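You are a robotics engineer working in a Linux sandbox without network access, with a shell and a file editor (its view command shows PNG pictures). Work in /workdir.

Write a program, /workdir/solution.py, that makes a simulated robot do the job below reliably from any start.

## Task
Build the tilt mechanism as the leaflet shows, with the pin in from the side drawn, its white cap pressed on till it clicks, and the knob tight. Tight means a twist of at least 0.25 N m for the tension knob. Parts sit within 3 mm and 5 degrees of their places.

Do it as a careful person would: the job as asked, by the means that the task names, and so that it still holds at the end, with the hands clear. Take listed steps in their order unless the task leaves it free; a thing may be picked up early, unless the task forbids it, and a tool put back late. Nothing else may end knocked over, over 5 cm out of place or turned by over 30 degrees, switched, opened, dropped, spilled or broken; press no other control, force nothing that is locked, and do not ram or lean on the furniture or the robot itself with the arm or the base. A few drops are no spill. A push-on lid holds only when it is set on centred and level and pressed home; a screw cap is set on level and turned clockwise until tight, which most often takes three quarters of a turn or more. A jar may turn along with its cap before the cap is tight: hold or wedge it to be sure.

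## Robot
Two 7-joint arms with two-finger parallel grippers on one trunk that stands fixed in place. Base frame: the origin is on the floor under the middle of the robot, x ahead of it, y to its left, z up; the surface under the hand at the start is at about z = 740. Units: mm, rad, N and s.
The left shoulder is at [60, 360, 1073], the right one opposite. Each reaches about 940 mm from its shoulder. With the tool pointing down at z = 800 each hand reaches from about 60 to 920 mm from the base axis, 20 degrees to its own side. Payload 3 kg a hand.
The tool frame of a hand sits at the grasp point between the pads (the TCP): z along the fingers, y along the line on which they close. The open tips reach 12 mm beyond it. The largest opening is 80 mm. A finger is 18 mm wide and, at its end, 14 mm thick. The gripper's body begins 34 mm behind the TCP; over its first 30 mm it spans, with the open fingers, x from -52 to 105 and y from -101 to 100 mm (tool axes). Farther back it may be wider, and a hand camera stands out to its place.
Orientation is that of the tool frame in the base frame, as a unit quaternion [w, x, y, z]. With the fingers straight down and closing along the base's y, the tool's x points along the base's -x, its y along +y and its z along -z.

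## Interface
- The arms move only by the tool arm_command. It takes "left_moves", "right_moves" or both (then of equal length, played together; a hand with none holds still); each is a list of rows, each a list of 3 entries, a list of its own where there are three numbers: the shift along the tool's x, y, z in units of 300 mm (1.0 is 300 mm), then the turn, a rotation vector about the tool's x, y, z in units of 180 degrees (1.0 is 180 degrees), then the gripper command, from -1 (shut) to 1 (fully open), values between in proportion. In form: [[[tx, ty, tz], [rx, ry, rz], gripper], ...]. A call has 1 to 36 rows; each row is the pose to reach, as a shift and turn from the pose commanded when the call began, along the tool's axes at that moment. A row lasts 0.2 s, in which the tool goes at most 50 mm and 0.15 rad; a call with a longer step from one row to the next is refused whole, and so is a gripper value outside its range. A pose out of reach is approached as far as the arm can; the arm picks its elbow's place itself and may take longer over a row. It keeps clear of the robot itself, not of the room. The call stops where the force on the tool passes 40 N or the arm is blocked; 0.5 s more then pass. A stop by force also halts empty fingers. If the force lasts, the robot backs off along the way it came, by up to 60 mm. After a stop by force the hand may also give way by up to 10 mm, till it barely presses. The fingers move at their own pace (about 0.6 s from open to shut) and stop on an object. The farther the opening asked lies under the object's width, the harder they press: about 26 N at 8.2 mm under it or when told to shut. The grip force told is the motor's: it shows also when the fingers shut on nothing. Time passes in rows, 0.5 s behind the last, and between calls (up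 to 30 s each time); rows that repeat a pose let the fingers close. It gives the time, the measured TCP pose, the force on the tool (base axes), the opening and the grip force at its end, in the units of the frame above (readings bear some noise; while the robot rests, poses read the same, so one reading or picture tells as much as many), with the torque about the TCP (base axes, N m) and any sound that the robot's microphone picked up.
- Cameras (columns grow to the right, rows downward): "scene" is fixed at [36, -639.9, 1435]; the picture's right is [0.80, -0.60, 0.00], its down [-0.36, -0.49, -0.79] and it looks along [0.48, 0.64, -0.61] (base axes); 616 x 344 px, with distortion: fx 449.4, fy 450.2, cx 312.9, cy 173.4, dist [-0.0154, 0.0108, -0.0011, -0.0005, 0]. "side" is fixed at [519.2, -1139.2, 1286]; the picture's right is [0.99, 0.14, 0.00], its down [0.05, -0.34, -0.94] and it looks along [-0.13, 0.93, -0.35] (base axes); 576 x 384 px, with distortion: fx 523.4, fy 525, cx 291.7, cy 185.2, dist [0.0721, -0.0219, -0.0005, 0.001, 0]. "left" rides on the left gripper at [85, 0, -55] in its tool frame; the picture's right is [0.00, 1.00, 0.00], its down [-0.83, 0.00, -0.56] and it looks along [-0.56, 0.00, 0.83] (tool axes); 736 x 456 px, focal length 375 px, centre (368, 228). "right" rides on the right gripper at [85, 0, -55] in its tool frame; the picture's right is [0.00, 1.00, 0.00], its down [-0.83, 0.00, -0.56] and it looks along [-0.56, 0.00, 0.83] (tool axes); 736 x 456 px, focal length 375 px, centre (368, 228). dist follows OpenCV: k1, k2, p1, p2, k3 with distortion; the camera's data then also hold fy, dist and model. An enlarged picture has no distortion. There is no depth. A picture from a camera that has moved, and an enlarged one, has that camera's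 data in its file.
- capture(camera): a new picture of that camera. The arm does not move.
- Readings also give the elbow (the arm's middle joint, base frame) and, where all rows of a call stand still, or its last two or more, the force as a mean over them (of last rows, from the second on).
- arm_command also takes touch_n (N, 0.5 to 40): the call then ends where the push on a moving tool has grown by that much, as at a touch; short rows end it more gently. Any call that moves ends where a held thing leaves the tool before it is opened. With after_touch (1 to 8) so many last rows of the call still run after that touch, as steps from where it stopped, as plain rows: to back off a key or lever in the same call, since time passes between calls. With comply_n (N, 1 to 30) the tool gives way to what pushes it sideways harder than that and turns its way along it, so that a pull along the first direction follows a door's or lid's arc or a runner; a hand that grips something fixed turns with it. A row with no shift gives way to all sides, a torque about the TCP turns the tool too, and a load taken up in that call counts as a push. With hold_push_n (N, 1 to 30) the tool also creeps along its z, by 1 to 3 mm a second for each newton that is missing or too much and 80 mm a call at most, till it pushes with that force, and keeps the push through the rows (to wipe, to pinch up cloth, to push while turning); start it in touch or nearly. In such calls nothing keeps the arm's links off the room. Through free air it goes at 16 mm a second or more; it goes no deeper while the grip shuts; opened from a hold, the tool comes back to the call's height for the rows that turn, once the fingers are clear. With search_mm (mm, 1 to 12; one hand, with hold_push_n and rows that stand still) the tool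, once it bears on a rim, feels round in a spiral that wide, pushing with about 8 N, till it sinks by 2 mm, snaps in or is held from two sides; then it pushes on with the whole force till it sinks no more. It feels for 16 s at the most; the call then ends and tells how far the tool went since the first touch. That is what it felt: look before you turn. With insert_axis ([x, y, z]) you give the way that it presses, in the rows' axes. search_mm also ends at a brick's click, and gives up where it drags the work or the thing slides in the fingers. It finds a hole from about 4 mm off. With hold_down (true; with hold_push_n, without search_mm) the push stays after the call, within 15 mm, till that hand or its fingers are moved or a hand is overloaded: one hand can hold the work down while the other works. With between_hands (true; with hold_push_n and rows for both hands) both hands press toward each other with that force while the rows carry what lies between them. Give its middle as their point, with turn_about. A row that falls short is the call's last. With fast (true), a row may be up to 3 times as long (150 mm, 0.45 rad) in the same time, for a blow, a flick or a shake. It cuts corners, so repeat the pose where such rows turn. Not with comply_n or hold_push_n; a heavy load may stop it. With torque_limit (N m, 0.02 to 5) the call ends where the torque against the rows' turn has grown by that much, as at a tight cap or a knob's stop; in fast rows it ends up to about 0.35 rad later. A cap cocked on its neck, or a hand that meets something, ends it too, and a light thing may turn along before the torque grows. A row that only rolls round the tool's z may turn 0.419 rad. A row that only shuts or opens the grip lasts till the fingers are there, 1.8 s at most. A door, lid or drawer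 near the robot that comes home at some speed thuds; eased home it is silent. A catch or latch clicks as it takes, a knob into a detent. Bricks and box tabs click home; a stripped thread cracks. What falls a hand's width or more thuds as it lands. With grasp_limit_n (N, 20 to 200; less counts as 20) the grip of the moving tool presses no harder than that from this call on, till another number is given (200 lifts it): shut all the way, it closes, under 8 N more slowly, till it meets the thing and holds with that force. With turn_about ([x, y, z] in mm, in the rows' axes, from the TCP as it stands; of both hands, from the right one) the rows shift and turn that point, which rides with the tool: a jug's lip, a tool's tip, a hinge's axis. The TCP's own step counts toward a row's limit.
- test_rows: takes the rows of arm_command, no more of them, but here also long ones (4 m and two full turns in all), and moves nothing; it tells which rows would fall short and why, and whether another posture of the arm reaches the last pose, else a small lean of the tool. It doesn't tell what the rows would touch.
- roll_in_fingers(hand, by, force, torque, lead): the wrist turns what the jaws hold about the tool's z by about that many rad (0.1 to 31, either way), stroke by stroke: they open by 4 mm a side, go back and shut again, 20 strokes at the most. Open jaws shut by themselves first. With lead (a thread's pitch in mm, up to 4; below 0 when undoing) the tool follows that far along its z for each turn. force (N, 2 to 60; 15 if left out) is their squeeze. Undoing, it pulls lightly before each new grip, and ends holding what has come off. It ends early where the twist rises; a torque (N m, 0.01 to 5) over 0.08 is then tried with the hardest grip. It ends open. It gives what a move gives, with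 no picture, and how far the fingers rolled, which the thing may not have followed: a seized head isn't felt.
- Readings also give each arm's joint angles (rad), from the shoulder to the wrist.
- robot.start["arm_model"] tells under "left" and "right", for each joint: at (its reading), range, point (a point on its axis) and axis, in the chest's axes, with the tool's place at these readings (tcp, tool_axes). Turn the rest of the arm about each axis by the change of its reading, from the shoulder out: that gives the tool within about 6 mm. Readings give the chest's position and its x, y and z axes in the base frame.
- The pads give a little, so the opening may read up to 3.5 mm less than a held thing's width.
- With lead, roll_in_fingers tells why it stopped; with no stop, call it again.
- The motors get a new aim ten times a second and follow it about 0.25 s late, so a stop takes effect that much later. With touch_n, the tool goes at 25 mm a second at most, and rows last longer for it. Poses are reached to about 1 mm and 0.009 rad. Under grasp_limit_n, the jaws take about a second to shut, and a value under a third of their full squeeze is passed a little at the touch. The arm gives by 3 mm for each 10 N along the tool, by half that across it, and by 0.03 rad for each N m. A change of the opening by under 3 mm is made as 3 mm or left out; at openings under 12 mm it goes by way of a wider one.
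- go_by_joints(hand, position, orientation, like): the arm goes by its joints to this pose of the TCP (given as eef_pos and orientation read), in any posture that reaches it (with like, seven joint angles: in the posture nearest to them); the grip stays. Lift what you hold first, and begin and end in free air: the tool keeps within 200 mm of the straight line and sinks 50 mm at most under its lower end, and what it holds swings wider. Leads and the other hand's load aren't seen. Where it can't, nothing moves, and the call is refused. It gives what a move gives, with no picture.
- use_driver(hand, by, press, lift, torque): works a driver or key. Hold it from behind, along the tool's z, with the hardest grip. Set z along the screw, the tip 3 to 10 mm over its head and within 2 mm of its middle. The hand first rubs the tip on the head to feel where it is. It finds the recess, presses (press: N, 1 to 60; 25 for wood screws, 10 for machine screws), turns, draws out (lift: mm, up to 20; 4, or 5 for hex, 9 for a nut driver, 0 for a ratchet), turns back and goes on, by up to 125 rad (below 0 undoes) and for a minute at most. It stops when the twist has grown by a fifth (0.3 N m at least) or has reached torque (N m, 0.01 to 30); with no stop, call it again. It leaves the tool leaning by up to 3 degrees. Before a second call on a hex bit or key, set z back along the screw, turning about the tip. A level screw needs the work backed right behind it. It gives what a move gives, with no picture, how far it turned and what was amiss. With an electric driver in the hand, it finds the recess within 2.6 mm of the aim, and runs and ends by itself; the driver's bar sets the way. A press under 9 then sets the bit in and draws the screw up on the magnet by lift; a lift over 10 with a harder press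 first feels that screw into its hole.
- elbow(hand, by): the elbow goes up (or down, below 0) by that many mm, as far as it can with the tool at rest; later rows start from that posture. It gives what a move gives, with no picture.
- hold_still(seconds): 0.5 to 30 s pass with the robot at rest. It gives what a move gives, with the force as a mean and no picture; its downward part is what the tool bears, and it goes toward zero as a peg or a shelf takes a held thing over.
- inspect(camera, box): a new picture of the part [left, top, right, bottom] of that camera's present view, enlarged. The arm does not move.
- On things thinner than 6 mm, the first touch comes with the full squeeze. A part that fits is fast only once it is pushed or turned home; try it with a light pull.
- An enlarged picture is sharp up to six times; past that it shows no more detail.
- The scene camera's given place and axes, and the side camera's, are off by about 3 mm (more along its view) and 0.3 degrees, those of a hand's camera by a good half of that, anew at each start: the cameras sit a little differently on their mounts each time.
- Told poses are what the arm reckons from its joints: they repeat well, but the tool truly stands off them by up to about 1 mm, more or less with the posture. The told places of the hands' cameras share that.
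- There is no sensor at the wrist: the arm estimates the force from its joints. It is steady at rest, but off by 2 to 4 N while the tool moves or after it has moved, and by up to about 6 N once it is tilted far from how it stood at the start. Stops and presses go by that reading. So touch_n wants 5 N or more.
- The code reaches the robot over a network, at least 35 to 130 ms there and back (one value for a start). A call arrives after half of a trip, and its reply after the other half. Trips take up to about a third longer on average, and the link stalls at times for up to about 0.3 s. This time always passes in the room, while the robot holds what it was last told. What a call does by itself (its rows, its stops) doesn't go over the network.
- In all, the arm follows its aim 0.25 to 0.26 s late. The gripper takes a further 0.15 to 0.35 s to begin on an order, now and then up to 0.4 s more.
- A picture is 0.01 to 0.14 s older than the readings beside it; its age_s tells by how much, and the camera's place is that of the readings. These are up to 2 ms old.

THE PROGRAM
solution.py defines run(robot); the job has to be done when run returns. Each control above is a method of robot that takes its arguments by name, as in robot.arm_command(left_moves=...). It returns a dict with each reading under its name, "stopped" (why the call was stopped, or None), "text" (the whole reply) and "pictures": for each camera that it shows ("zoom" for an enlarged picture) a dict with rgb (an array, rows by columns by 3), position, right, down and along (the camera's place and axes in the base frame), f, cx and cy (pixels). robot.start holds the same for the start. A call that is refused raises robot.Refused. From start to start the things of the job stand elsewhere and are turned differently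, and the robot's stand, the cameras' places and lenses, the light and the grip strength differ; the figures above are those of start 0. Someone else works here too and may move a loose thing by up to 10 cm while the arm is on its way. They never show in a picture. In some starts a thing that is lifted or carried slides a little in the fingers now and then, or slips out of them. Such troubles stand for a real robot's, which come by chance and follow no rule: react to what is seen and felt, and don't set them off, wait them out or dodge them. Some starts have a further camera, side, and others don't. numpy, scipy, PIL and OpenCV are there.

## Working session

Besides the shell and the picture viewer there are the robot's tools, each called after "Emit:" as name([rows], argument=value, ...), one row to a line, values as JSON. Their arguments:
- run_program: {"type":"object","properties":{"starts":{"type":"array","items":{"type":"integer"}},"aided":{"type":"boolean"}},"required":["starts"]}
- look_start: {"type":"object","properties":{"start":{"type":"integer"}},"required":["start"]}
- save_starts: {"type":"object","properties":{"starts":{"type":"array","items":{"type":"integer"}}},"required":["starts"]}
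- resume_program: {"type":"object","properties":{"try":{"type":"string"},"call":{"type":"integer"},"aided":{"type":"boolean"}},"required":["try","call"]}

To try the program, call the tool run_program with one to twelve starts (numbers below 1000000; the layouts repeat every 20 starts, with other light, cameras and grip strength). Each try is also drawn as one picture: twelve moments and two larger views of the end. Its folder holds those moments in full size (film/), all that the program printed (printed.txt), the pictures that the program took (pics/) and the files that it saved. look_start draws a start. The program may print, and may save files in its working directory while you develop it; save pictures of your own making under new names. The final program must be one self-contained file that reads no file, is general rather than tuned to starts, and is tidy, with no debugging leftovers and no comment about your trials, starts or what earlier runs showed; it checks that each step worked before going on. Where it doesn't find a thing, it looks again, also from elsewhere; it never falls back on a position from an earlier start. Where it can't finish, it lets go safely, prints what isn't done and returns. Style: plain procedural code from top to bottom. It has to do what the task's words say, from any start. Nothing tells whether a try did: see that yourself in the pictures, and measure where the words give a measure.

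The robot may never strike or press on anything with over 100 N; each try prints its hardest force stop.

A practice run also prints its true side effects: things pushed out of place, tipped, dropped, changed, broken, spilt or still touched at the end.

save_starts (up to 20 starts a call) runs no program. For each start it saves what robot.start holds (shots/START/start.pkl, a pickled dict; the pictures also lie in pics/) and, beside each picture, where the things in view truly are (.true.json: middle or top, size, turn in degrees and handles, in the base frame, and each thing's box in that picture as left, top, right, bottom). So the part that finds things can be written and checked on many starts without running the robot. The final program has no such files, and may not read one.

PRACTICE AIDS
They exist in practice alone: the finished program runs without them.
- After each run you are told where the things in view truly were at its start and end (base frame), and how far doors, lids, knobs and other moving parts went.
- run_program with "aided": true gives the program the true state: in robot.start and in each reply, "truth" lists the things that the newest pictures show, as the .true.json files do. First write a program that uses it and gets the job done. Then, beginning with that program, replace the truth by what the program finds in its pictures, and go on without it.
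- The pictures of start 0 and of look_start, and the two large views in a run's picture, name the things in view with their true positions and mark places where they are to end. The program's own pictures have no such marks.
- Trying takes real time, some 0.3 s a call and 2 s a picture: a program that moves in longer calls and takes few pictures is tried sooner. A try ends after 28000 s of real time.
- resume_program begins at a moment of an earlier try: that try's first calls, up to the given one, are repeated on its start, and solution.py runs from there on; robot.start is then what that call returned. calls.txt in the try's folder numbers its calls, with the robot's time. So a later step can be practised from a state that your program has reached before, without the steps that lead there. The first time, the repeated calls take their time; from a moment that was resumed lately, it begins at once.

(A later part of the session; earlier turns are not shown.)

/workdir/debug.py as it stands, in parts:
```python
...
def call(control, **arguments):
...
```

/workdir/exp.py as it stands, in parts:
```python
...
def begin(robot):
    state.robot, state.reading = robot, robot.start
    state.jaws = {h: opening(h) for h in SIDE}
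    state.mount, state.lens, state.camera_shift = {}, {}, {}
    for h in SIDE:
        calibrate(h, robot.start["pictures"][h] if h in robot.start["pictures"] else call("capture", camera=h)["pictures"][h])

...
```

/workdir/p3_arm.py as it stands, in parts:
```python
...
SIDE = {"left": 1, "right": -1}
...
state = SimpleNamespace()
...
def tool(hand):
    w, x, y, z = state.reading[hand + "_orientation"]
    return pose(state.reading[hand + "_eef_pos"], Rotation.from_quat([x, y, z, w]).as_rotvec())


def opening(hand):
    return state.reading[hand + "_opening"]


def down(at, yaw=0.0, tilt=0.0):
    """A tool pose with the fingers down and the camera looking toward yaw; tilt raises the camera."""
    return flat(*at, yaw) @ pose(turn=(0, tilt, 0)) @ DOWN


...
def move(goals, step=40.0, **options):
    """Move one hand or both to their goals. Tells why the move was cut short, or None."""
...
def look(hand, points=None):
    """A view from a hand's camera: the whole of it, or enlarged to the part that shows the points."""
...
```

```bash
cd /workdir/runs/017_start3; grep -v "^   " printed.txt; grep "hold_push" printed.txt | sed 's/E \[.*\] q \[[^]]*\]//' | cut -c1-250
```

```text
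0 yaw 59.3 Mz [0.09 0.17 0.37 0.43 0.4  0.32] 0.29 [-9.65, -6.4, 20.08] 149.0 -89.0 238.0 [689.0, 52.0, 845.0]
1 yaw 50.8 Mz [ 0.15  0.09  0.25 -0.07 -0.09  0.14] 0.08 [-10.25, -8.23, 22.44] 140.0 -89.0 229.0 [689.0, 52.0, 845.0]
2 yaw 42.5 Mz [ 0.11  0.17  0.29  0.13  0.09 -0.1 ] 0.11 [-9.43, -6.99, 21.9] 132.0 -89.0 221.0 [689.0, 52.0, 845.0]
3 yaw 34.1 Mz [0.57 0.55 0.23 0.53 0.56 0.08] 0.42 [-8.16, -4.99, 20.4] 124.0 -89.0 213.0 [689.0, 52.0, 845.0]
4 yaw 25.7 Mz [ 0.51  0.8   0.74  0.44  0.01 -0.04] 0.41 [-5.24, -4.61, 20.09] 116.0 -90.0 206.0 [689.0, 52.0, 845.0]
5 yaw 17.2 Mz [ 0.27 -0.07  0.94  0.98 -0.24  0.67] 0.42 [-5.55, -4.2, 19.98] 107.0 -90.0 197.0 [689.0, 52.0, 845.0]
6 yaw 8.9 Mz [0.35 0.5  1.05 1.24 0.7  0.64] 0.74 [-6.09, -5.41, 23.02] 99.0 -90.0 189.0 [689.0, 52.0, 845.0]
7 yaw 0.8 Mz [1.43 0.31 0.2  1.22 0.05 0.99] 0.7 [-4.01, -4.11, 22.71] 91.0 -90.0 181.0 [689.0, 52.0, 844.0]
8 yaw -7.5 Mz [1.08 1.   0.8  0.61 0.57 0.92] 0.83 [-2.61, -3.75, 21.85] 84.0 -90.0 174.0 [689.0, 52.0, 844.0]
9 yaw -15.7 Mz [1.43 0.8  0.74 1.25 0.69 1.01] 0.98 [1.71, -3.98, 22.52] 78.0 -90.0 168.0 [689.0, 52.0, 844.0]
10 yaw -24.6 Mz [1.25 0.7  0.64 1.04 0.41 0.63] 0.78 [0.28, -5.08, 20.56] 76.0 -90.0 166.0 [689.0, 52.0, 844.0]
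11 yaw -33.2 Mz [1.07 0.94 0.91 0.63 0.68 0.65] 0.81 [-2.51, -5.33, 23.31] 69.0 -95.0 164.0 [688.0, 55.0, 844.0]
12 yaw -42.2 Mz [1.07 1.   0.85 0.83 0.72 0.68] 0.86 [1.11, -2.19, 20.61] 61.0 -99.0 160.0 [688.0, 57.0, 844.0]
13 yaw -50.6 Mz [0.85 0.97 0.76 0.81 0.58 0.66] 0.77 [-1.79, -1.51, 21.13] 55.0 -103.0 158.0 [687.0, 58.0, 844.0]
      [11 t=500.2] r n=6 [688.7  52.1 856.1] F [-9.  -5.8 20.5] M [-0.26 -0.28  0.38] o 45.2 g 34.1  {'hold_push_n': 22} 
      [20 t=508.6] r n=6 [688.9  52.3 855.6] F [-11.6  -9.2  22.5] M [-0.22 -0.41  0.43] o 45.2 g 34.0  {'hold_push_n': 22} 
      [29 t=517.0] r n=6 [688.9  52.6 855.3] F [-8.3 -6.3 21.2] M [-0.14  0.35  0.33] o 45.2 g 34.3  {'hold_push_n': 22} 
      [38 t=525.4] r n=6 [689.2  52.6 854.6] F [-10.2  -6.6  23.9] M [-0.36 -0.07  0.7 ] o 45.2 g 34.3  {'hold_push_n': 22} 
      [47 t=533.8] r n=6 [689.3  52.7 854.2] F [-7.7 -8.  23. ] M [0.05 0.01 0.59] o 45.2 g 34.4  {'hold_push_n': 22} 
      [56 t=542.4] r n=6 [689.9  52.7 853.3] F [-4.4 -4.7 20.3] M [ 0.58 -0.21  1.15] o 45.5 g 34.7  {'hold_push_n': 22} 
      [65 t=550.8] r n=6 [690.3  52.7 853.3] F [-10.9 -11.4  25. ] M [ 0.06 -0.37  0.36] o 45.5 g 34.6  {'hold_push_n': 22} 
      [74 t=559.2] r n=6 [690.5  52.6 853.3] F [-3.9 -4.5 20.1] M [ 0.76 -0.38  1.37] o 45.5 g 34.6  {'hold_push_n': 22} 
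      [83 t=567.7] r n=6 [691.   52.4 852.9] F [ 1.2 -2.9 17.9] M [ 0.09 -0.13  1.72] o 45.8 g 35.1  {'hold_push_n': 22} 
      [92 t=576.2] r n=6 [691.6  52.  853.1] F [-2.5 -6.1 25. ] M [-0.56  0.09  1.73] o 46.5 g 34.3  {'hold_push_n': 22} 
      [101 t=584.6] r n=6 [693.5  50.8 852.9] F [ 4.5 -3.6 19.1] M [-0.33 -0.28  1.69] o 48.5 g 35.1  {'hold_push_n': 22} 
      [110 t=593.0] r n=6 [692.   52.6 852.3] F [-2.9 -6.2 22.5] M [ 0.79 -1.01  1.24] o 49.0 g 34.6  {'hold_push_n': 22} 
      [119 t=601.3] r n=6 [691.7  54.2 852.6] F [ 3.2 -2.3 17.4] M [ 0.53 -1.09  1.23] o 49.5 g 34.6  {'hold_push_n': 22} 
      [128 t=609.9] r n=6 [691.4  54.2 852.6] F [-8.5 -6.4 23.2] M [ 0.2  -0.86  1.26] o 50.0 g 35.4  {'hold_push_n': 22} 
```

```bash
cd /workdir
cat > body.py <<'E'

def run(robot):
    import json
    begin(robot)
    tr = []
    for x, tilt in ((450, 0.594), (620, 0.4)):
        move({h: down((x, SIDE[h] * 190, 1060), 0, tilt) for h in SIDE})
        for h in SIDE:
            r = call("capture", camera=h)
            import pickle
            tr.append(dict(hand=h, picture=r["pictures"][h], truth=r["truth"], tool=tool(h), opening=opening(h), shift=state.camera_shift[h]))
    L = [t for v in tr for t in v["truth"] if t["name"] == "leaflet"]
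    c = np.array(L[0]["centre"]) if L else np.array([900, 50, 873.])
    h = "left" if c[1] > 0 else "right"
    move({k: down((min(560, c[0] - 280), c[1] if k == h else c[1] + SIDE[k] * 420, 1060), 0, -0.25 if k == h else 0) for k in SIDE})
    r = call("inspect", camera=h, box=[118, 60, 618, 370]) if 0 else call("capture", camera=h)
    tr.append(dict(hand=h, picture=r["pictures"][h], truth=r["truth"], tool=tool(h), opening=opening(h), shift=state.camera_shift[h]))
    v = look(h, c + np.array([[0, 215, 0], [0, -215, 0], [-100, 215, -135], [-100, -215, -135], [100, 215, 135], [100, -215, 135]]))
    pickle.dump(tr, open("views.pkl", "wb"))
E
cat p1_geom.py p2_parts.py p3_arm.py exp.py body.py debug.py > solution.py
```

```text
(no output)
```

Emit:
run_program(starts=[20,21,22,23,24,25,26,27,28,29], aided=true)

```text
start 20: the program crashed; ended at 0 s after 1 calls; force stops 0; side effects: none; picture: runs/018_start20/film.png
truly, at the start (base frame, mm): seat plate middle [492.0, 1.0, 791.0], turned -99.0 degrees; rubber stop middle [307.0, -68.0, 745.0], turned 96.0 degrees; rubber stop middle [265.0, 106.0, 745.0], turned 160.0 degrees; rocker housing middle [405.0, 204.0, 770.0], turned 107.0 degrees; pivot pin middle [444.0, 352.0, 770.0], turned 0.0 degrees; spring cup middle [405.0, -213.0, 745.0], turned 73.0 degrees; tilt spring middle [482.0, -213.0, 760.0], turned 103.0 degrees; spring cover middle [559.0, -184.0, 753.0], turned -147.0 degrees; pin cap middle [357.0, -140.0, 769.0], turned 180.0 degrees; tension knob middle [453.0, -303.0, 754.0], turned 151.0 degrees; leaflet middle [733.0, 52.0, 873.0], turned -90.0 degrees; masking tape middle [825.0, -390.0, 752.0], turned -90.0 degrees
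truly, at the end (base frame, mm): seat plate middle [492.0, 1.0, 791.0], turned -99.0 degrees; rubber stop middle [307.0, -68.0, 745.0], turned 96.0 degrees; rubber stop middle [265.0, 106.0, 745.0], turned 160.0 degrees; rocker housing middle [405.0, 204.0, 770.0], turned 107.0 degrees; pivot pin middle [444.0, 352.0, 770.0], turned 0.0 degrees; spring cup middle [405.0, -213.0, 745.0], turned 73.0 degrees; tilt spring middle [482.0, -213.0, 760.0], turned 103.0 degrees; spring cover middle [559.0, -184.0, 753.0], turned -147.0 degrees; pin cap middle [357.0, -140.0, 769.0], turned 180.0 degrees; tension knob middle [453.0, -303.0, 754.0], turned 151.0 degrees; leaflet middle [733.0, 52.0, 873.0], turned -90.0 degrees; masking tape middle [825.0, -390.0, 752.0], turned -90.0 degrees
   fit 001 other share 0.75 at [ 529.65  273.78 1101.6 ] yaw 180.0 moved [-1.36  0.58 -2.2   0.02 -0.01 -0.08]
   fit 002 other share 0.70 at [ 553.75 -225.64 1032.24] yaw -180.0 moved [-1.15 -1.64  3.46  0.09 -0.02 -0.04]
Traceback (most recent call last):
  File "solution.py", line 537, in run
    move({h: down((x, SIDE[h] * 190, 1060), 0, tilt) for h in SIDE})
    ~~~~^^^^^^^^^^^^^^^^^^^^^^^^^^^^^^^^^^^^^^^^^^^^^^^^^^^^^^^^^^^^
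  File "solution.py", line 393, in move
    stopped = call("arm_command", **rows, **options)["stopped"]
              ~~~~^^^^^^^^^^^^^^^^^^^^^^^^^^^^^^^^^^
  File "solution.py", line 577, in call
    r = _call(control, **arguments)
  File "solution.py", line 297, in call
    reply = getattr(state.robot, control)(**arguments)
Refused: 1.0025 is not a number from -1 to 1

start 21: the program ran to its end; ended at 8 s after 9 calls; force stops 0; side effects: none; picture: runs/018_start21/film.png
truly, at the start (base frame, mm): seat plate middle [518.0, 115.0, 791.0], turned 14.0 degrees; rubber stop middle [432.0, 471.0, 745.0], turned -79.0 degrees; rubber stop middle [460.0, 373.0, 745.0], turned -99.0 degrees; rocker housing middle [688.0, 368.0, 770.0], turned 28.0 degrees; pivot pin middle [545.0, 402.0, 770.0], turned 0.0 degrees; spring cup middle [529.0, -71.0, 745.0], turned -143.0 degrees; tilt spring middle [402.0, -84.0, 760.0], turned 25.0 degrees; spring cover middle [540.0, -257.0, 753.0], turned 57.0 degrees; pin cap middle [457.0, -90.0, 769.0], turned 180.0 degrees; tension knob middle [631.0, -118.0, 754.0], turned -170.0 degrees
truly, at the end (base frame, mm): seat plate middle [518.0, 115.0, 791.0], turned 14.0 degrees; rubber stop middle [432.0, 471.0, 745.0], turned -79.0 degrees; rubber stop middle [460.0, 373.0, 745.0], turned -99.0 degrees; rocker housing middle [688.0, 368.0, 770.0], turned 28.0 degrees; pivot pin middle [545.0, 402.0, 770.0], turned 0.0 degrees; spring cup middle [529.0, -71.0, 745.0], turned -143.0 degrees; tilt spring middle [402.0, -84.0, 760.0], turned 25.0 degrees; spring cover middle [540.0, -257.0, 753.0], turned 57.0 degrees; pin cap middle [457.0, -90.0, 769.0], turned 180.0 degrees; tension knob middle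 [631.0, -118.0, 754.0], turned -170.0 degrees; leaflet middle [870.0, -2.0, 873.0], turned -90.0 degrees
   fit 001 other share 0.77 at [ 413.96  358.28 1049.88] yaw -179.9 moved [-0.45 -0.42 -1.48 -0.11 -0.    0.02]
   fit 002 other share 0.70 at [ 485.05  -17.64 1095.24] yaw 179.9 moved [-0.66  1.06  1.36 -0.   -0.01  0.01]
      [1 t=2.5] l n=5 [ 449.7  190.9 1059.7] F [ 0.5 -2.1  0.1] M [ 0.32  0.04 -0.02] o 80.0 g 0.0 E [ 138.  334. 1389.] q [ 0.17 -0.    0.15  2.07  0.18  1.64  0.28]  
      [1 t=2.5] r n=5 [ 449.8 -189.  1059.9] F [1.1 0.9 0. ] M [-0.01  0.1   0.  ] o 80.0 g 0.1 E [ 138. -334. 1389.] q [ 0.39 -0.   -0.06  2.07  0.18  1.64  0.28]  
      [4 t=5.1] l n=5 [ 619.2  189.1 1060.4] F [-0.2 -0.1 -0.4] M [0.2  0.14 0.19] o 80.0 g 0.0 E [ 249.  320. 1336.] q [0.16 0.38 0.12 1.54 0.06 1.62 0.27]  
      [4 t=5.1] r n=5 [ 619.4 -190.5 1059.9] F [ 2.   1.8 -0.2] M [-0.06  0.23  0.04] o 80.0 g 0.1 E [ 244. -305. 1337.] q [ 0.33  0.37 -0.09  1.55  0.13  1.61  0.23]  
      [7 t=8.0] l n=6 [ 560.7  416.7 1059.9] F [-1.5 -0.6 -0.8] M [ 0.1  -0.14  0.11] o 80.0 g 0.1 E [ 105.  367. 1396.] q [-0.05 -0.12 -0.06  2.23 -0.01  1.02 -0.1 ]  
      [7 t=8.0] r n=6 [ 561.9   -4.  1059.5] F [0.4 0.  0.9] M [-0.04  0.02 -0.15] o 80.0 g 0.0 E [ 156. -289. 1377.] q [ 0.61  0.12  0.04  2.01 -0.21  0.83  0.78]

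start 22: the program ran to its end; ended at 8 s after 9 calls; force stops 0; side effects: none; picture: runs/018_start22/film.png
truly, at the start (base frame, mm): seat plate middle [726.0, 155.0, 791.0], turned 139.0 degrees; rubber stop middle [497.0, 99.0, 745.0], turned -119.0 degrees; rubber stop middle [481.0, 187.0, 745.0], turned 85.0 degrees; rocker housing middle [532.0, 461.0, 770.0], turned 89.0 degrees; pivot pin middle [644.0, 452.0, 770.0], turned 0.0 degrees; spring cup middle [588.0, -168.0, 745.0], turned 51.0 degrees; tilt spring middle [660.0, -127.0, 760.0], turned 156.0 degrees; spring cover middle [772.0, -203.0, 753.0], turned 126.0 degrees; pin cap middle [557.0, -40.0, 769.0], turned 180.0 degrees; tension knob middle [750.0, -59.0, 754.0], turned 34.0 degrees
truly, at the end (base frame, mm): seat plate middle [726.0, 155.0, 791.0], turned 139.0 degrees; rubber stop middle [497.0, 99.0, 745.0], turned -119.0 degrees; rubber stop middle [481.0, 187.0, 745.0], turned 85.0 degrees; rocker housing middle [532.0, 461.0, 770.0], turned 89.0 degrees; pivot pin middle [644.0, 452.0, 770.0], turned 0.0 degrees; spring cup middle [588.0, -168.0, 745.0], turned 51.0 degrees; tilt spring middle [660.0, -127.0, 760.0], turned 156.0 degrees; spring cover middle [772.0, -203.0, 753.0], turned 126.0 degrees; pin cap middle [557.0, -40.0, 769.0], turned 180.0 degrees; tension knob middle [750.0, -59.0, 754.0], turned 34.0 degrees
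   fit 001 other share 0.77 at [ 441.52  320.04 1030.89] yaw -179.8 moved [ 1.48  1.24 -4.09 -0.02 -0.03  0.02]
   fit 002 other share 0.73 at [ 634.39 -149.24 1093.69] yaw -179.9 moved [ 0.51 -0.04 -1.19 -0.05 -0.02  0.02]
      [1 t=2.6] l n=5 [ 449.3  191.1 1060.6] F [-0.4  2.1 -0.7] M [-0.37  0.16  0.08] o 80.0 g 0.0 E [ 137.  334. 1389.] q [ 0.11 -0.    0.21  2.07  0.17  1.64  0.28]  
      [1 t=2.6] r n=5 [ 449.4 -189.7 1059.9] F [ 0.  -0.3 -0.6] M [-0.22 -0.06  0.09] o 80.0 g 0.0 E [ 137. -334. 1389.] q [ 0.22 -0.    0.1   2.07  0.18  1.64  0.28]  
      [4 t=5.1] l n=5 [ 619.8  189.2 1059.2] F [ 0.1  0.8 -0.6] M [-0.3   0.28 -0.06] o 80.0 g 0.0 E [ 250.  324. 1336.] q [0.11 0.38 0.18 1.54 0.05 1.61 0.28]  
      [4 t=5.1] r n=5 [ 620.3 -190.3 1059.4] F [-0.8  1.2 -0.1] M [-0.25 -0.11 -0.06] o 80.0 g 0.1 E [ 248. -316. 1336.] q [0.2  0.38 0.07 1.54 0.08 1.61 0.26]  
      [7 t=7.7] l n=6 [ 561.4   51.2 1059.7] F [-0.3  1.4 -0.4] M [-0.17  0.06 -0.18] o 80.0 g 0.0 E [ 140.  311. 1386.] q [ 0.3   0.04  0.28  2.12 -0.21  0.79  0.71]  
      [7 t=7.7] r n=6 [ 560.1 -369.1 1060.5] F [-1.4  0.9  1.2] M [-0.08 -0.14 -0.16] o 80.0 g 0.2 E [ 101. -363. 1397.] q [ 0.04 -0.13 -0.06  2.25 -0.01  1.02 -0.02]

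start 23: the program ran to its end; ended at 6 s after 9 calls; force stops 0; side effects: none; picture: runs/018_start23/film.png
truly, at the start (base frame, mm): seat plate middle [585.0, 72.0, 791.0], turned -1.0 degrees; rubber stop middle [474.0, 86.0, 745.0], turned -68.0 degrees; rubber stop middle [499.0, 255.0, 745.0], turned 161.0 degrees; rocker housing middle [713.0, 359.0, 770.0], turned -150.0 degrees; pivot pin middle [595.0, 352.0, 770.0], turned 0.0 degrees; spring cup middle [594.0, -132.0, 745.0], turned -74.0 degrees; tilt spring middle [688.0, -101.0, 760.0], turned 147.0 degrees; spring cover middle [718.0, -166.0, 753.0], turned 88.0 degrees; pin cap middle [507.0, -140.0, 769.0], turned 180.0 degrees; tension knob middle [585.0, -239.0, 754.0], turned 11.0 degrees; leaflet middle [932.0, -4.0, 873.0], turned -85.0 degrees
truly, at the end (base frame, mm): seat plate middle [585.0, 72.0, 791.0], turned -1.0 degrees; rubber stop middle [474.0, 86.0, 745.0], turned -68.0 degrees; rubber stop middle [499.0, 255.0, 745.0], turned 161.0 degrees; rocker housing middle [713.0, 359.0, 770.0], turned -150.0 degrees; pivot pin middle [595.0, 352.0, 770.0], turned 0.0 degrees; spring cup middle [594.0, -132.0, 745.0], turned -74.0 degrees; tilt spring middle [688.0, -101.0, 760.0], turned 147.0 degrees; spring cover middle [718.0, -166.0, 753.0], turned 88.0 degrees; pin cap middle [507.0, -140.0, 769.0], turned 180.0 degrees; tension knob middle [585.0, -239.0, 754.0], turned 11.0 degrees; leaflet middle [932.0, -4.0, 873.0], turned -85.0 degrees
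   fit 001 other share 0.73 at [ 486.84  262.62 1116.73] yaw 180.0 moved [ 2.26  0.92 -4.43 -0.04 -0.02  0.  ]
   fit 002 other share 0.73 at [ 634.57 -203.57 1083.77] yaw 180.0 moved [ 1.93 -0.27 -1.47 -0.08  0.01  0.04]
      [1 t=1.8] l n=5 [ 450.   190.  1060.7] F [-1.7  1.4 -0.8] M [ 0.   -0.11  0.1 ] o 80.0 g 0.0 E [ 138.  334. 1389.] q [ 0.14 -0.    0.18  2.07  0.18  1.64  0.28]  
      [1 t=1.8] r n=5 [ 449.5 -189.5 1060. ] F [ 0.7  2.2 -1. ] M [ 0.01  0.12 -0.04] o 80.0 g 0.1 E [ 136. -334. 1390.] q [ 0.21 -0.01  0.11  2.07  0.18  1.64  0.28]  
      [4 t=3.5] l n=5 [ 620.2  189.5 1058.4] F [-2.2  0.4 -1.8] M [-0.11 -0.17  0.07] o 80.0 g 0.1 E [ 251.  322. 1335.] q [0.14 0.38 0.15 1.54 0.06 1.61 0.27]  
      [4 t=3.5] r n=5 [ 620.7 -190.1 1058.9] F [-0.5  1.5 -0.5] M [-0.23  0.1   0.  ] o 80.0 g 0.0 E [ 251. -316. 1334.] q [0.19 0.39 0.08 1.53 0.07 1.62 0.26]  
      [7 t=5.5] l n=6 [ 560.2  415.8 1060.6] F [-0.7 -1.6 -1.6] M [ 0.17 -0.11  0.  ] o 80.0 g 0.0 E [ 103.  366. 1397.] q [-0.07 -0.12 -0.04  2.24 -0.01  1.02 -0.11]  
      [7 t=5.5] r n=6 [ 559.5   -3.8 1060.1] F [ 0.7 -0.4  0.6] M [-0.11  0.1   0.05] o 80.0 g 0.1 E [ 157. -294. 1378.] q [ 0.45  0.11  0.21  2.02 -0.24  0.83  0.8 ]

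start 24: the program ran to its end; ended at 8 s after 9 calls; force stops 0; side effects: none; picture: runs/018_start24/film.png
truly, at the start (base frame, mm): seat plate middle [545.0, 152.0, 791.0], turned -54.0 degrees; rubber stop middle [552.0, 304.0, 745.0], turned 141.0 degrees; rubber stop middle [467.0, 323.0, 745.0], turned -180.0 degrees; rocker housing middle [724.0, 412.0, 770.0], turned -38.0 degrees; pivot pin middle [595.0, 452.0, 770.0], turned 0.0 degrees; spring cup middle [699.0, -73.0, 745.0], turned -109.0 degrees; tilt spring middle [595.0, -104.0, 760.0], turned 123.0 degrees; spring cover middle [723.0, -178.0, 753.0], turned 172.0 degrees; pin cap middle [507.0, -40.0, 769.0], turned 180.0 degrees; tension knob middle [548.0, -256.0, 754.0], turned -159.0 degrees
truly, at the end (base frame, mm): seat plate middle [545.0, 152.0, 791.0], turned -54.0 degrees; rubber stop middle [552.0, 304.0, 745.0], turned 141.0 degrees; rubber stop middle [467.0, 323.0, 745.0], turned -180.0 degrees; rocker housing middle [724.0, 412.0, 770.0], turned -38.0 degrees; pivot pin middle [595.0, 452.0, 770.0], turned 0.0 degrees; spring cup middle [699.0, -73.0, 745.0], turned -109.0 degrees; tilt spring middle [595.0, -104.0, 760.0], turned 123.0 degrees; spring cover middle [723.0, -178.0, 753.0], turned 172.0 degrees; pin cap middle [507.0, -40.0, 769.0], turned 180.0 degrees; tension knob middle [548.0, -256.0, 754.0], turned -159.0 degrees; leaflet middle [892.0, 4.0, 873.0], turned -92.0 degrees; stool leg middle [596.0, -727.0, 760.0], turned 90.0 degrees; stool leg middle [528.0, -727.0, 760.0], turned 90.0 degrees
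   fit 001 other share 0.74 at [ 472.02  449.94 1077.24] yaw -180.0 moved [-3.02 -0.06 -0.64  0.08 -0.03 -0.04]
   fit 002 other share 0.74 at [ 555.15 -115.78 1108.62] yaw 179.9 moved [-1.25 -0.88  1.48 -0.18 -0.01  0.11]
      [1 t=3.0] l n=7 [ 449.9  190.8 1059.7] F [ 0.   2.9 -1.5] M [-0.28  0.25  0.1 ] o 80.0 g 0.0 E [ 139.  334. 1389.] q [-0.    0.    0.33  2.06  0.18  1.65  0.28]  
      [1 t=3.0] r n=7 [ 450.2 -189.7 1060.3] F [-0.7  0.4  2.7] M [-0.2  -0.53 -0.02] o 80.0 g 0.1 E [ 139. -334. 1389.] q [0.28 0.   0.04 2.06 0.18 1.65 0.28]  
      [4 t=5.5] l n=5 [ 619.9  189.9 1061.1] F [-0.4  0.3 -1.6] M [-0.02 -0.02  0.05] o 80.0 g 0.1 E [ 252.  333. 1336.] q [0.02 0.39 0.29 1.54 0.02 1.61 0.31]  
      [4 t=5.5] r n=5 [ 619.4 -190.5 1059.7] F [-1.4 -0.1 -0.1] M [-0.26 -0.33 -0.04] o 80.0 g 0.0 E [ 246. -312. 1337.] q [0.25 0.37 0.01 1.54 0.09 1.61 0.25]  
      [7 t=8.2] l n=6 [ 560.8    4.9 1058.8] F [-0.4 -0.2  0.4] M [-0.03  0.06  0.09] o 80.0 g 0.1 E [ 162.  299. 1377.] q [ 0.27  0.12  0.39  2.01 -0.28  0.83  0.82]  
      [7 t=8.2] r n=6 [ 562.  -415.1 1059.6] F [ 0.5 -0.8 -0.9] M [-0.12  0.06  0.05] o 80.0 g 0.1 E [ 105. -371. 1396.] q [ 0.05 -0.12 -0.16  2.24 -0.02  1.02 -0.1 ]

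start 25: the program ran to its end; ended at 6 s after 9 calls; force stops 0; side effects: none; picture: runs/018_start25/film.png
truly, at the start (base frame, mm): seat plate middle [658.0, 39.0, 791.0], turned 98.0 degrees; rubber stop middle [436.0, 306.0, 745.0], turned 129.0 degrees; rubber stop middle [466.0, 449.0, 745.0], turned 84.0 degrees; rocker housing middle [724.0, 258.0, 770.0], turned -138.0 degrees; pivot pin middle [595.0, 352.0, 770.0], turned 0.0 degrees; spring cup middle [466.0, -83.0, 745.0], turned 25.0 degrees; tilt spring middle [459.0, 20.0, 760.0], turned -5.0 degrees; spring cover middle [762.0, -245.0, 753.0], turned 45.0 degrees; pin cap middle [507.0, -140.0, 769.0], turned 180.0 degrees; tension knob middle [670.0, -152.0, 754.0], turned 172.0 degrees
truly, at the end (base frame, mm): seat plate middle [658.0, 39.0, 791.0], turned 98.0 degrees; rubber stop middle [436.0, 306.0, 745.0], turned 129.0 degrees; rubber stop middle [466.0, 449.0, 745.0], turned 84.0 degrees; rocker housing middle [724.0, 258.0, 770.0], turned -138.0 degrees; pivot pin middle [595.0, 352.0, 770.0], turned 0.0 degrees; spring cup middle [466.0, -83.0, 745.0], turned 25.0 degrees; tilt spring middle [459.0, 20.0, 760.0], turned -5.0 degrees; spring cover middle [762.0, -245.0, 753.0], turned 45.0 degrees; pin cap middle [507.0, -140.0, 769.0], turned 180.0 degrees; tension knob middle [670.0, -152.0, 754.0], turned 172.0 degrees; leaflet middle [940.0, 70.0, 873.0], turned -96.0 degrees
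   fit 001 other share 0.69 at [ 438.58  339.94 1049.81] yaw 180.0 moved [ 2.62  0.24 -2.91  0.2  -0.02 -0.09]
   fit 002 other share 0.74 at [ 407.43  -50.93 1107.33] yaw -180.0 moved [-0.13  0.67 -0.23  0.05 -0.02 -0.04]
      [1 t=1.8] l n=5 [ 449.   190.3 1059.9] F [-3.9  1.9 -3.2] M [-0.25 -0.36  0.05] o 79.9 g 0.1 E [ 137.  334. 1389.] q [ 0.17 -0.    0.15  2.07  0.18  1.64  0.28]  
      [1 t=1.8] r n=5 [ 448.6 -189.8 1060.4] F [-1.  -0.9 -0.2] M [0.34 0.03 0.01] o 79.9 g 0.0 E [ 138. -334. 1389.] q [ 0.42 -0.   -0.1   2.07  0.18  1.64  0.28]  
      [4 t=3.5] l n=5 [ 621.6  190.  1060. ] F [-2.2  1.6 -2.3] M [-0.27 -0.21  0.17] o 79.9 g 0.1 E [ 252.  320. 1334.] q [0.15 0.39 0.13 1.53 0.06 1.62 0.27]  
      [4 t=3.5] r n=5 [ 621.6 -190.6 1059.7] F [-1.2 -2.2 -0.1] M [ 0.21 -0.21  0.08] o 79.9 g 0.1 E [ 246. -301. 1335.] q [ 0.35  0.39 -0.12  1.53  0.13  1.62  0.22]  
      [7 t=5.5] l n=6 [ 559.5   69.2 1059.3] F [-1.3  0.   0.3] M [-0.01 -0.01  0.08] o 79.9 g 0.1 E [ 131.  316. 1389.] q [ 0.33  0.    0.23  2.16 -0.19  0.77  0.68]  
      [7 t=5.5] r n=6 [ 559.5 -349.6 1059.7] F [ 0.4 -1.6 -0.4] M [ 0.18 -0.15  0.25] o 79.9 g 0.1 E [ 101. -368. 1397.] q [ 0.25 -0.13 -0.22  2.25 -0.03  1.02  0.04]

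start 26: the program ran to its end; ended at 7 s after 9 calls; force stops 0; side effects: none; picture: runs/018_start26/film.png
truly, at the start (base frame, mm): seat plate middle [421.0, -86.0, 791.0], turned -122.0 degrees; rubber stop middle [531.0, 292.0, 745.0], turned -7.0 degrees; rubber stop middle [372.0, 167.0, 745.0], turned -29.0 degrees; rocker housing middle [495.0, 132.0, 770.0], turned -105.0 degrees; pivot pin middle [444.0, 252.0, 770.0], turned 0.0 degrees; spring cup middle [509.0, -306.0, 745.0], turned -158.0 degrees; tilt spring middle [310.0, -278.0, 760.0], turned 174.0 degrees; spring cover middle [602.0, -218.0, 753.0], turned -93.0 degrees; pin cap middle [357.0, -240.0, 769.0], turned 180.0 degrees; tension knob middle [497.0, -385.0, 754.0], turned -140.0 degrees; leaflet middle [782.0, -44.0, 873.0], turned -102.0 degrees; masking tape middle [825.0, -490.0, 752.0], turned -90.0 degrees
truly, at the end (base frame, mm): seat plate middle [421.0, -86.0, 791.0], turned -122.0 degrees; rubber stop middle [531.0, 292.0, 745.0], turned -7.0 degrees; rubber stop middle [372.0, 167.0, 745.0], turned -29.0 degrees; rocker housing middle [495.0, 132.0, 770.0], turned -105.0 degrees; pivot pin middle [444.0, 252.0, 770.0], turned 0.0 degrees; spring cup middle [509.0, -306.0, 745.0], turned -158.0 degrees; tilt spring middle [310.0, -278.0, 760.0], turned 174.0 degrees; spring cover middle [602.0, -218.0, 753.0], turned -93.0 degrees; pin cap middle [357.0, -240.0, 769.0], turned 180.0 degrees; tension knob middle [497.0, -385.0, 754.0], turned -140.0 degrees; leaflet middle [782.0, -44.0, 873.0], turned -102.0 degrees
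   fit 001 other share 0.74 at [ 603.36  125.02 1115.95] yaw 180.0 moved [-1.86 -0.98 -0.25 -0.1  -0.02  0.14]
   fit 002 other share 0.71 at [ 570.33 -360.35 1042.37] yaw -180.0 moved [-3.93  0.65  5.03 -0.07 -0.02 -0.01]
      [1 t=2.0] l n=6 [ 449.6  189.8 1060.2] F [1.1 0.2 0.5] M [0.03 0.35 0.12] o 80.0 g 0.1 E [ 137.  334. 1389.] q [ 0.26 -0.    0.06  2.07  0.18  1.64  0.28]  
      [1 t=2.0] r n=6 [ 449.9 -189.8 1060.3] F [ 0.6 -1.4 -1.4] M [ 0.15  0.26 -0.26] o 80.0 g 0.0 E [ 137. -334. 1389.] q [ 0.15 -0.    0.18  2.07  0.18  1.64  0.29]  
      [4 t=4.5] l n=5 [ 620.4  189.9 1059.6] F [0.2 0.2 0.5] M [0.06 0.3  0.02] o 80.0 g 0.2 E [ 248.  313. 1336.] q [0.23 0.38 0.04 1.54 0.09 1.62 0.25]  
      [4 t=4.5] r n=5 [ 619.  -189.  1060.7] F [ 1.   0.  -1.1] M [ 0.05  0.19 -0.15] o 80.0 g 0.0 E [ 248. -322. 1337.] q [0.14 0.37 0.14 1.55 0.06 1.61 0.27]  
      [7 t=7.2] l n=6 [ 502.7  375.  1059.5] F [ 0.1 -0.2  0.2] M [0.   0.19 0.15] o 80.0 g 0.0 E [  45.  370. 1399.] q [ 0.07 -0.3  -0.11  2.43 -0.03  1.02 -0.01]  
      [7 t=7.2] r n=6 [ 504.6  -45.6 1058.4] F [1.6 1.  1.2] M [-0.17  0.22 -0.14] o 80.0 g 0.0 E [  99. -320. 1395.] q [ 0.33 -0.09  0.31  2.26 -0.17  0.77  0.76]

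start 27: the program crashed; ended at 0 s after 1 calls; force stops 0; side effects: none; picture: runs/018_start27/film.png
truly, at the start (base frame, mm): seat plate middle [707.0, 149.0, 791.0], turned 75.0 degrees; rubber stop middle [704.0, 441.0, 745.0], turned -51.0 degrees; rubber stop middle [487.0, 124.0, 745.0], turned -116.0 degrees; rocker housing middle [543.0, 406.0, 770.0], turned 32.0 degrees; pivot pin middle [644.0, 452.0, 770.0], turned 0.0 degrees; spring cup middle [630.0, -291.0, 745.0], turned -117.0 degrees; tilt spring middle [568.0, -117.0, 760.0], turned -108.0 degrees; spring cover middle [774.0, -59.0, 753.0], turned -67.0 degrees; pin cap middle [557.0, -40.0, 769.0], turned 180.0 degrees; tension knob middle [677.0, -128.0, 754.0], turned 69.0 degrees
truly, at the end (base frame, mm): seat plate middle [707.0, 149.0, 791.0], turned 75.0 degrees; rubber stop middle [704.0, 441.0, 745.0], turned -51.0 degrees; rubber stop middle [487.0, 124.0, 745.0], turned -116.0 degrees; rocker housing middle [543.0, 406.0, 770.0], turned 32.0 degrees; pivot pin middle [644.0, 452.0, 770.0], turned 0.0 degrees; spring cup middle [630.0, -291.0, 745.0], turned -117.0 degrees; tilt spring middle [568.0, -117.0, 760.0], turned -108.0 degrees; spring cover middle [774.0, -59.0, 753.0], turned -67.0 degrees; pin cap middle [557.0, -40.0, 769.0], turned 180.0 degrees; tension knob middle [677.0, -128.0, 754.0], turned 69.0 degrees
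   fit 001 other share 0.74 at [ 548.35  368.18 1038.55] yaw -180.0 moved [ 2.35  0.48 -1.85  0.07 -0.03 -0.02]
   fit 002 other share 0.72 at [ 628.67 -145.94 1055.33] yaw -179.9 moved [-0.77  0.56 -0.03 -0.01 -0.02  0.05]
Traceback (most recent call last):
  File "solution.py", line 537, in run
    move({h: down((x, SIDE[h] * 190, 1060), 0, tilt) for h in SIDE})
    ~~~~^^^^^^^^^^^^^^^^^^^^^^^^^^^^^^^^^^^^^^^^^^^^^^^^^^^^^^^^^^^^
  File "solution.py", line 393, in move
    stopped = call("arm_command", **rows, **options)["stopped"]
              ~~~~^^^^^^^^^^^^^^^^^^^^^^^^^^^^^^^^^^
  File "solution.py", line 577, in call
    r = _call(control, **arguments)
  File "solution.py", line 297, in call
    reply = getattr(state.robot, control)(**arguments)
Refused: 1.0025 is not a number from -1 to 1

start 28: the program crashed; ended at 0 s after 1 calls; force stops 0; side effects: none; picture: runs/018_start28/film.png
truly, at the start (base frame, mm): seat plate middle [615.0, -64.0, 791.0], turned -91.0 degrees; rubber stop middle [656.0, 132.0, 745.0], turned 69.0 degrees; rubber stop middle [502.0, 380.0, 745.0], turned 138.0 degrees; rocker housing middle [665.0, 266.0, 770.0], turned -9.0 degrees; pivot pin middle [594.0, 302.0, 770.0], turned 0.0 degrees; spring cup middle [448.0, -138.0, 745.0], turned -108.0 degrees; tilt spring middle [590.0, -326.0, 760.0], turned 7.0 degrees; spring cover middle [877.0, -308.0, 753.0], turned -106.0 degrees; pin cap middle [507.0, -190.0, 769.0], turned 180.0 degrees; tension knob middle [645.0, -205.0, 754.0], turned -85.0 degrees
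truly, at the end (base frame, mm): seat plate middle [615.0, -64.0, 791.0], turned -91.0 degrees; rubber stop middle [656.0, 132.0, 745.0], turned 69.0 degrees; rubber stop middle [502.0, 380.0, 745.0], turned 138.0 degrees; rocker housing middle [665.0, 266.0, 770.0], turned -9.0 degrees; pivot pin middle [594.0, 302.0, 770.0], turned 0.0 degrees; spring cup middle [448.0, -138.0, 745.0], turned -108.0 degrees; tilt spring middle [590.0, -326.0, 760.0], turned 7.0 degrees; spring cover middle [877.0, -308.0, 753.0], turned -106.0 degrees; pin cap middle [507.0, -190.0, 769.0], turned 180.0 degrees; tension knob middle [645.0, -205.0, 754.0], turned -85.0 degrees
   fit 001 other share 0.64 at [ 606.81  253.9  1045.62] yaw -179.9 moved [-0.61  0.3  -2.22 -0.1  -0.02  0.02]
   fit 002 other share 0.79 at [ 568.23 -291.5  1105.34] yaw 179.9 moved [ 0.47 -0.4   0.66 -0.05 -0.03  0.06]
Traceback (most recent call last):
  File "solution.py", line 537, in run
    move({h: down((x, SIDE[h] * 190, 1060), 0, tilt) for h in SIDE})
    ~~~~^^^^^^^^^^^^^^^^^^^^^^^^^^^^^^^^^^^^^^^^^^^^^^^^^^^^^^^^^^^^
  File "solution.py", line 393, in move
    stopped = call("arm_command", **rows, **options)["stopped"]
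              ~~~~^^^^^^^^^^^^^^^^^^^^^^^^^^^^^^^^^^
  File "solution.py", line 577, in call
    r = _call(control, **arguments)
  File "solution.py", line 297, in call
    reply = getattr(state.robot, control)(**arguments)
Refused: 1.0025 is not a number from -1 to 1

start 29: the program ran to its end; ended at 6 s after 9 calls; force stops 0; side effects: none; picture: runs/018_start29/film.png
truly, at the start (base frame, mm): seat plate middle [592.0, 93.0, 791.0], turned 30.0 degrees; rubber stop middle [471.0, 365.0, 745.0], turned -12.0 degrees; rubber stop middle [417.0, 161.0, 745.0], turned 127.0 degrees; rocker housing middle [591.0, 300.0, 770.0], turned -90.0 degrees; pivot pin middle [544.0, 402.0, 770.0], turned 0.0 degrees; spring cup middle [669.0, -88.0, 745.0], turned 128.0 degrees; tilt spring middle [524.0, -196.0, 760.0], turned 26.0 degrees; spring cover middle [409.0, -13.0, 753.0], turned -124.0 degrees; pin cap middle [457.0, -90.0, 769.0], turned 180.0 degrees; tension knob middle [638.0, -225.0, 754.0], turned 118.0 degrees; leaflet middle [871.0, -21.0, 873.0], turned -83.0 degrees
truly, at the end (base frame, mm): seat plate middle [592.0, 93.0, 791.0], turned 30.0 degrees; rubber stop middle [471.0, 365.0, 745.0], turned -12.0 degrees; rubber stop middle [417.0, 161.0, 745.0], turned 127.0 degrees; rocker housing middle [591.0, 300.0, 770.0], turned -90.0 degrees; pivot pin middle [544.0, 402.0, 770.0], turned 0.0 degrees; spring cup middle [669.0, -88.0, 745.0], turned 128.0 degrees; tilt spring middle [524.0, -196.0, 760.0], turned 26.0 degrees; spring cover middle [409.0, -13.0, 753.0], turned -124.0 degrees; pin cap middle [457.0, -90.0, 769.0], turned 180.0 degrees; tension knob middle [638.0, -225.0, 754.0], turned 118.0 degrees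; leaflet middle [871.0, -21.0, 873.0], turned -83.0 degrees
   fit 001 other share 0.68 at [ 613.3   315.42 1038.26] yaw 179.7 moved [-1.29  1.12  0.14 -0.07 -0.01  0.03]
   fit 002 other share 0.72 at [ 549.67 -175.27 1033.46] yaw -179.9 moved [ 2.13 -0.96  0.54 -0.09 -0.01  0.06]
      [1 t=2.0] l n=6 [ 449.6  189.9 1059.7] F [ 1.   0.3 -3.1] M [0.18 0.28 0.01] o 80.0 g 0.0 E [ 137.  334. 1389.] q [ 0.2  -0.    0.12  2.07  0.18  1.64  0.29]  
      [1 t=2.0] r n=6 [ 449.6 -189.8 1060.1] F [ 1.6 -3.  -0.1] M [ 0.18  0.07 -0.34] o 80.0 g 0.0 E [ 137. -334. 1389.] q [ 0.24 -0.    0.08  2.07  0.18  1.64  0.28]  
      [4 t=3.8] l n=5 [ 620.5  190.  1059.8] F [ 0.9  0.3 -1.1] M [-0.11  0.04 -0.14] o 80.0 g 0.1 E [ 250.  317. 1335.] q [0.18 0.38 0.09 1.53 0.07 1.62 0.26]  
      [4 t=3.8] r n=5 [ 620.3 -190.6 1059.8] F [0.6 0.9 0.2] M [-0.13 -0.04 -0.16] o 80.0 g 0.1 E [ 248. -314. 1336.] q [0.22 0.38 0.05 1.54 0.08 1.62 0.25]  
      [7 t=5.8] l n=6 [ 560.   398.8 1059.5] F [ 3.2 -1.  -1.5] M [0.23 0.24 0.05] o 80.0 g 0.0 E [ 102.  366. 1397.] q [-0.01 -0.12 -0.07  2.24 -0.01  1.02 -0.07]  
      [7 t=5.8] r n=6 [ 560.3  -20.9 1059.7] F [ 0.4  1.2 -1.6] M [ 0.03  0.07 -0.04] o 80.0 g 0.0 E [ 150. -300. 1381.] q [ 0.46  0.08  0.17  2.06 -0.23  0.81  0.77]
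```

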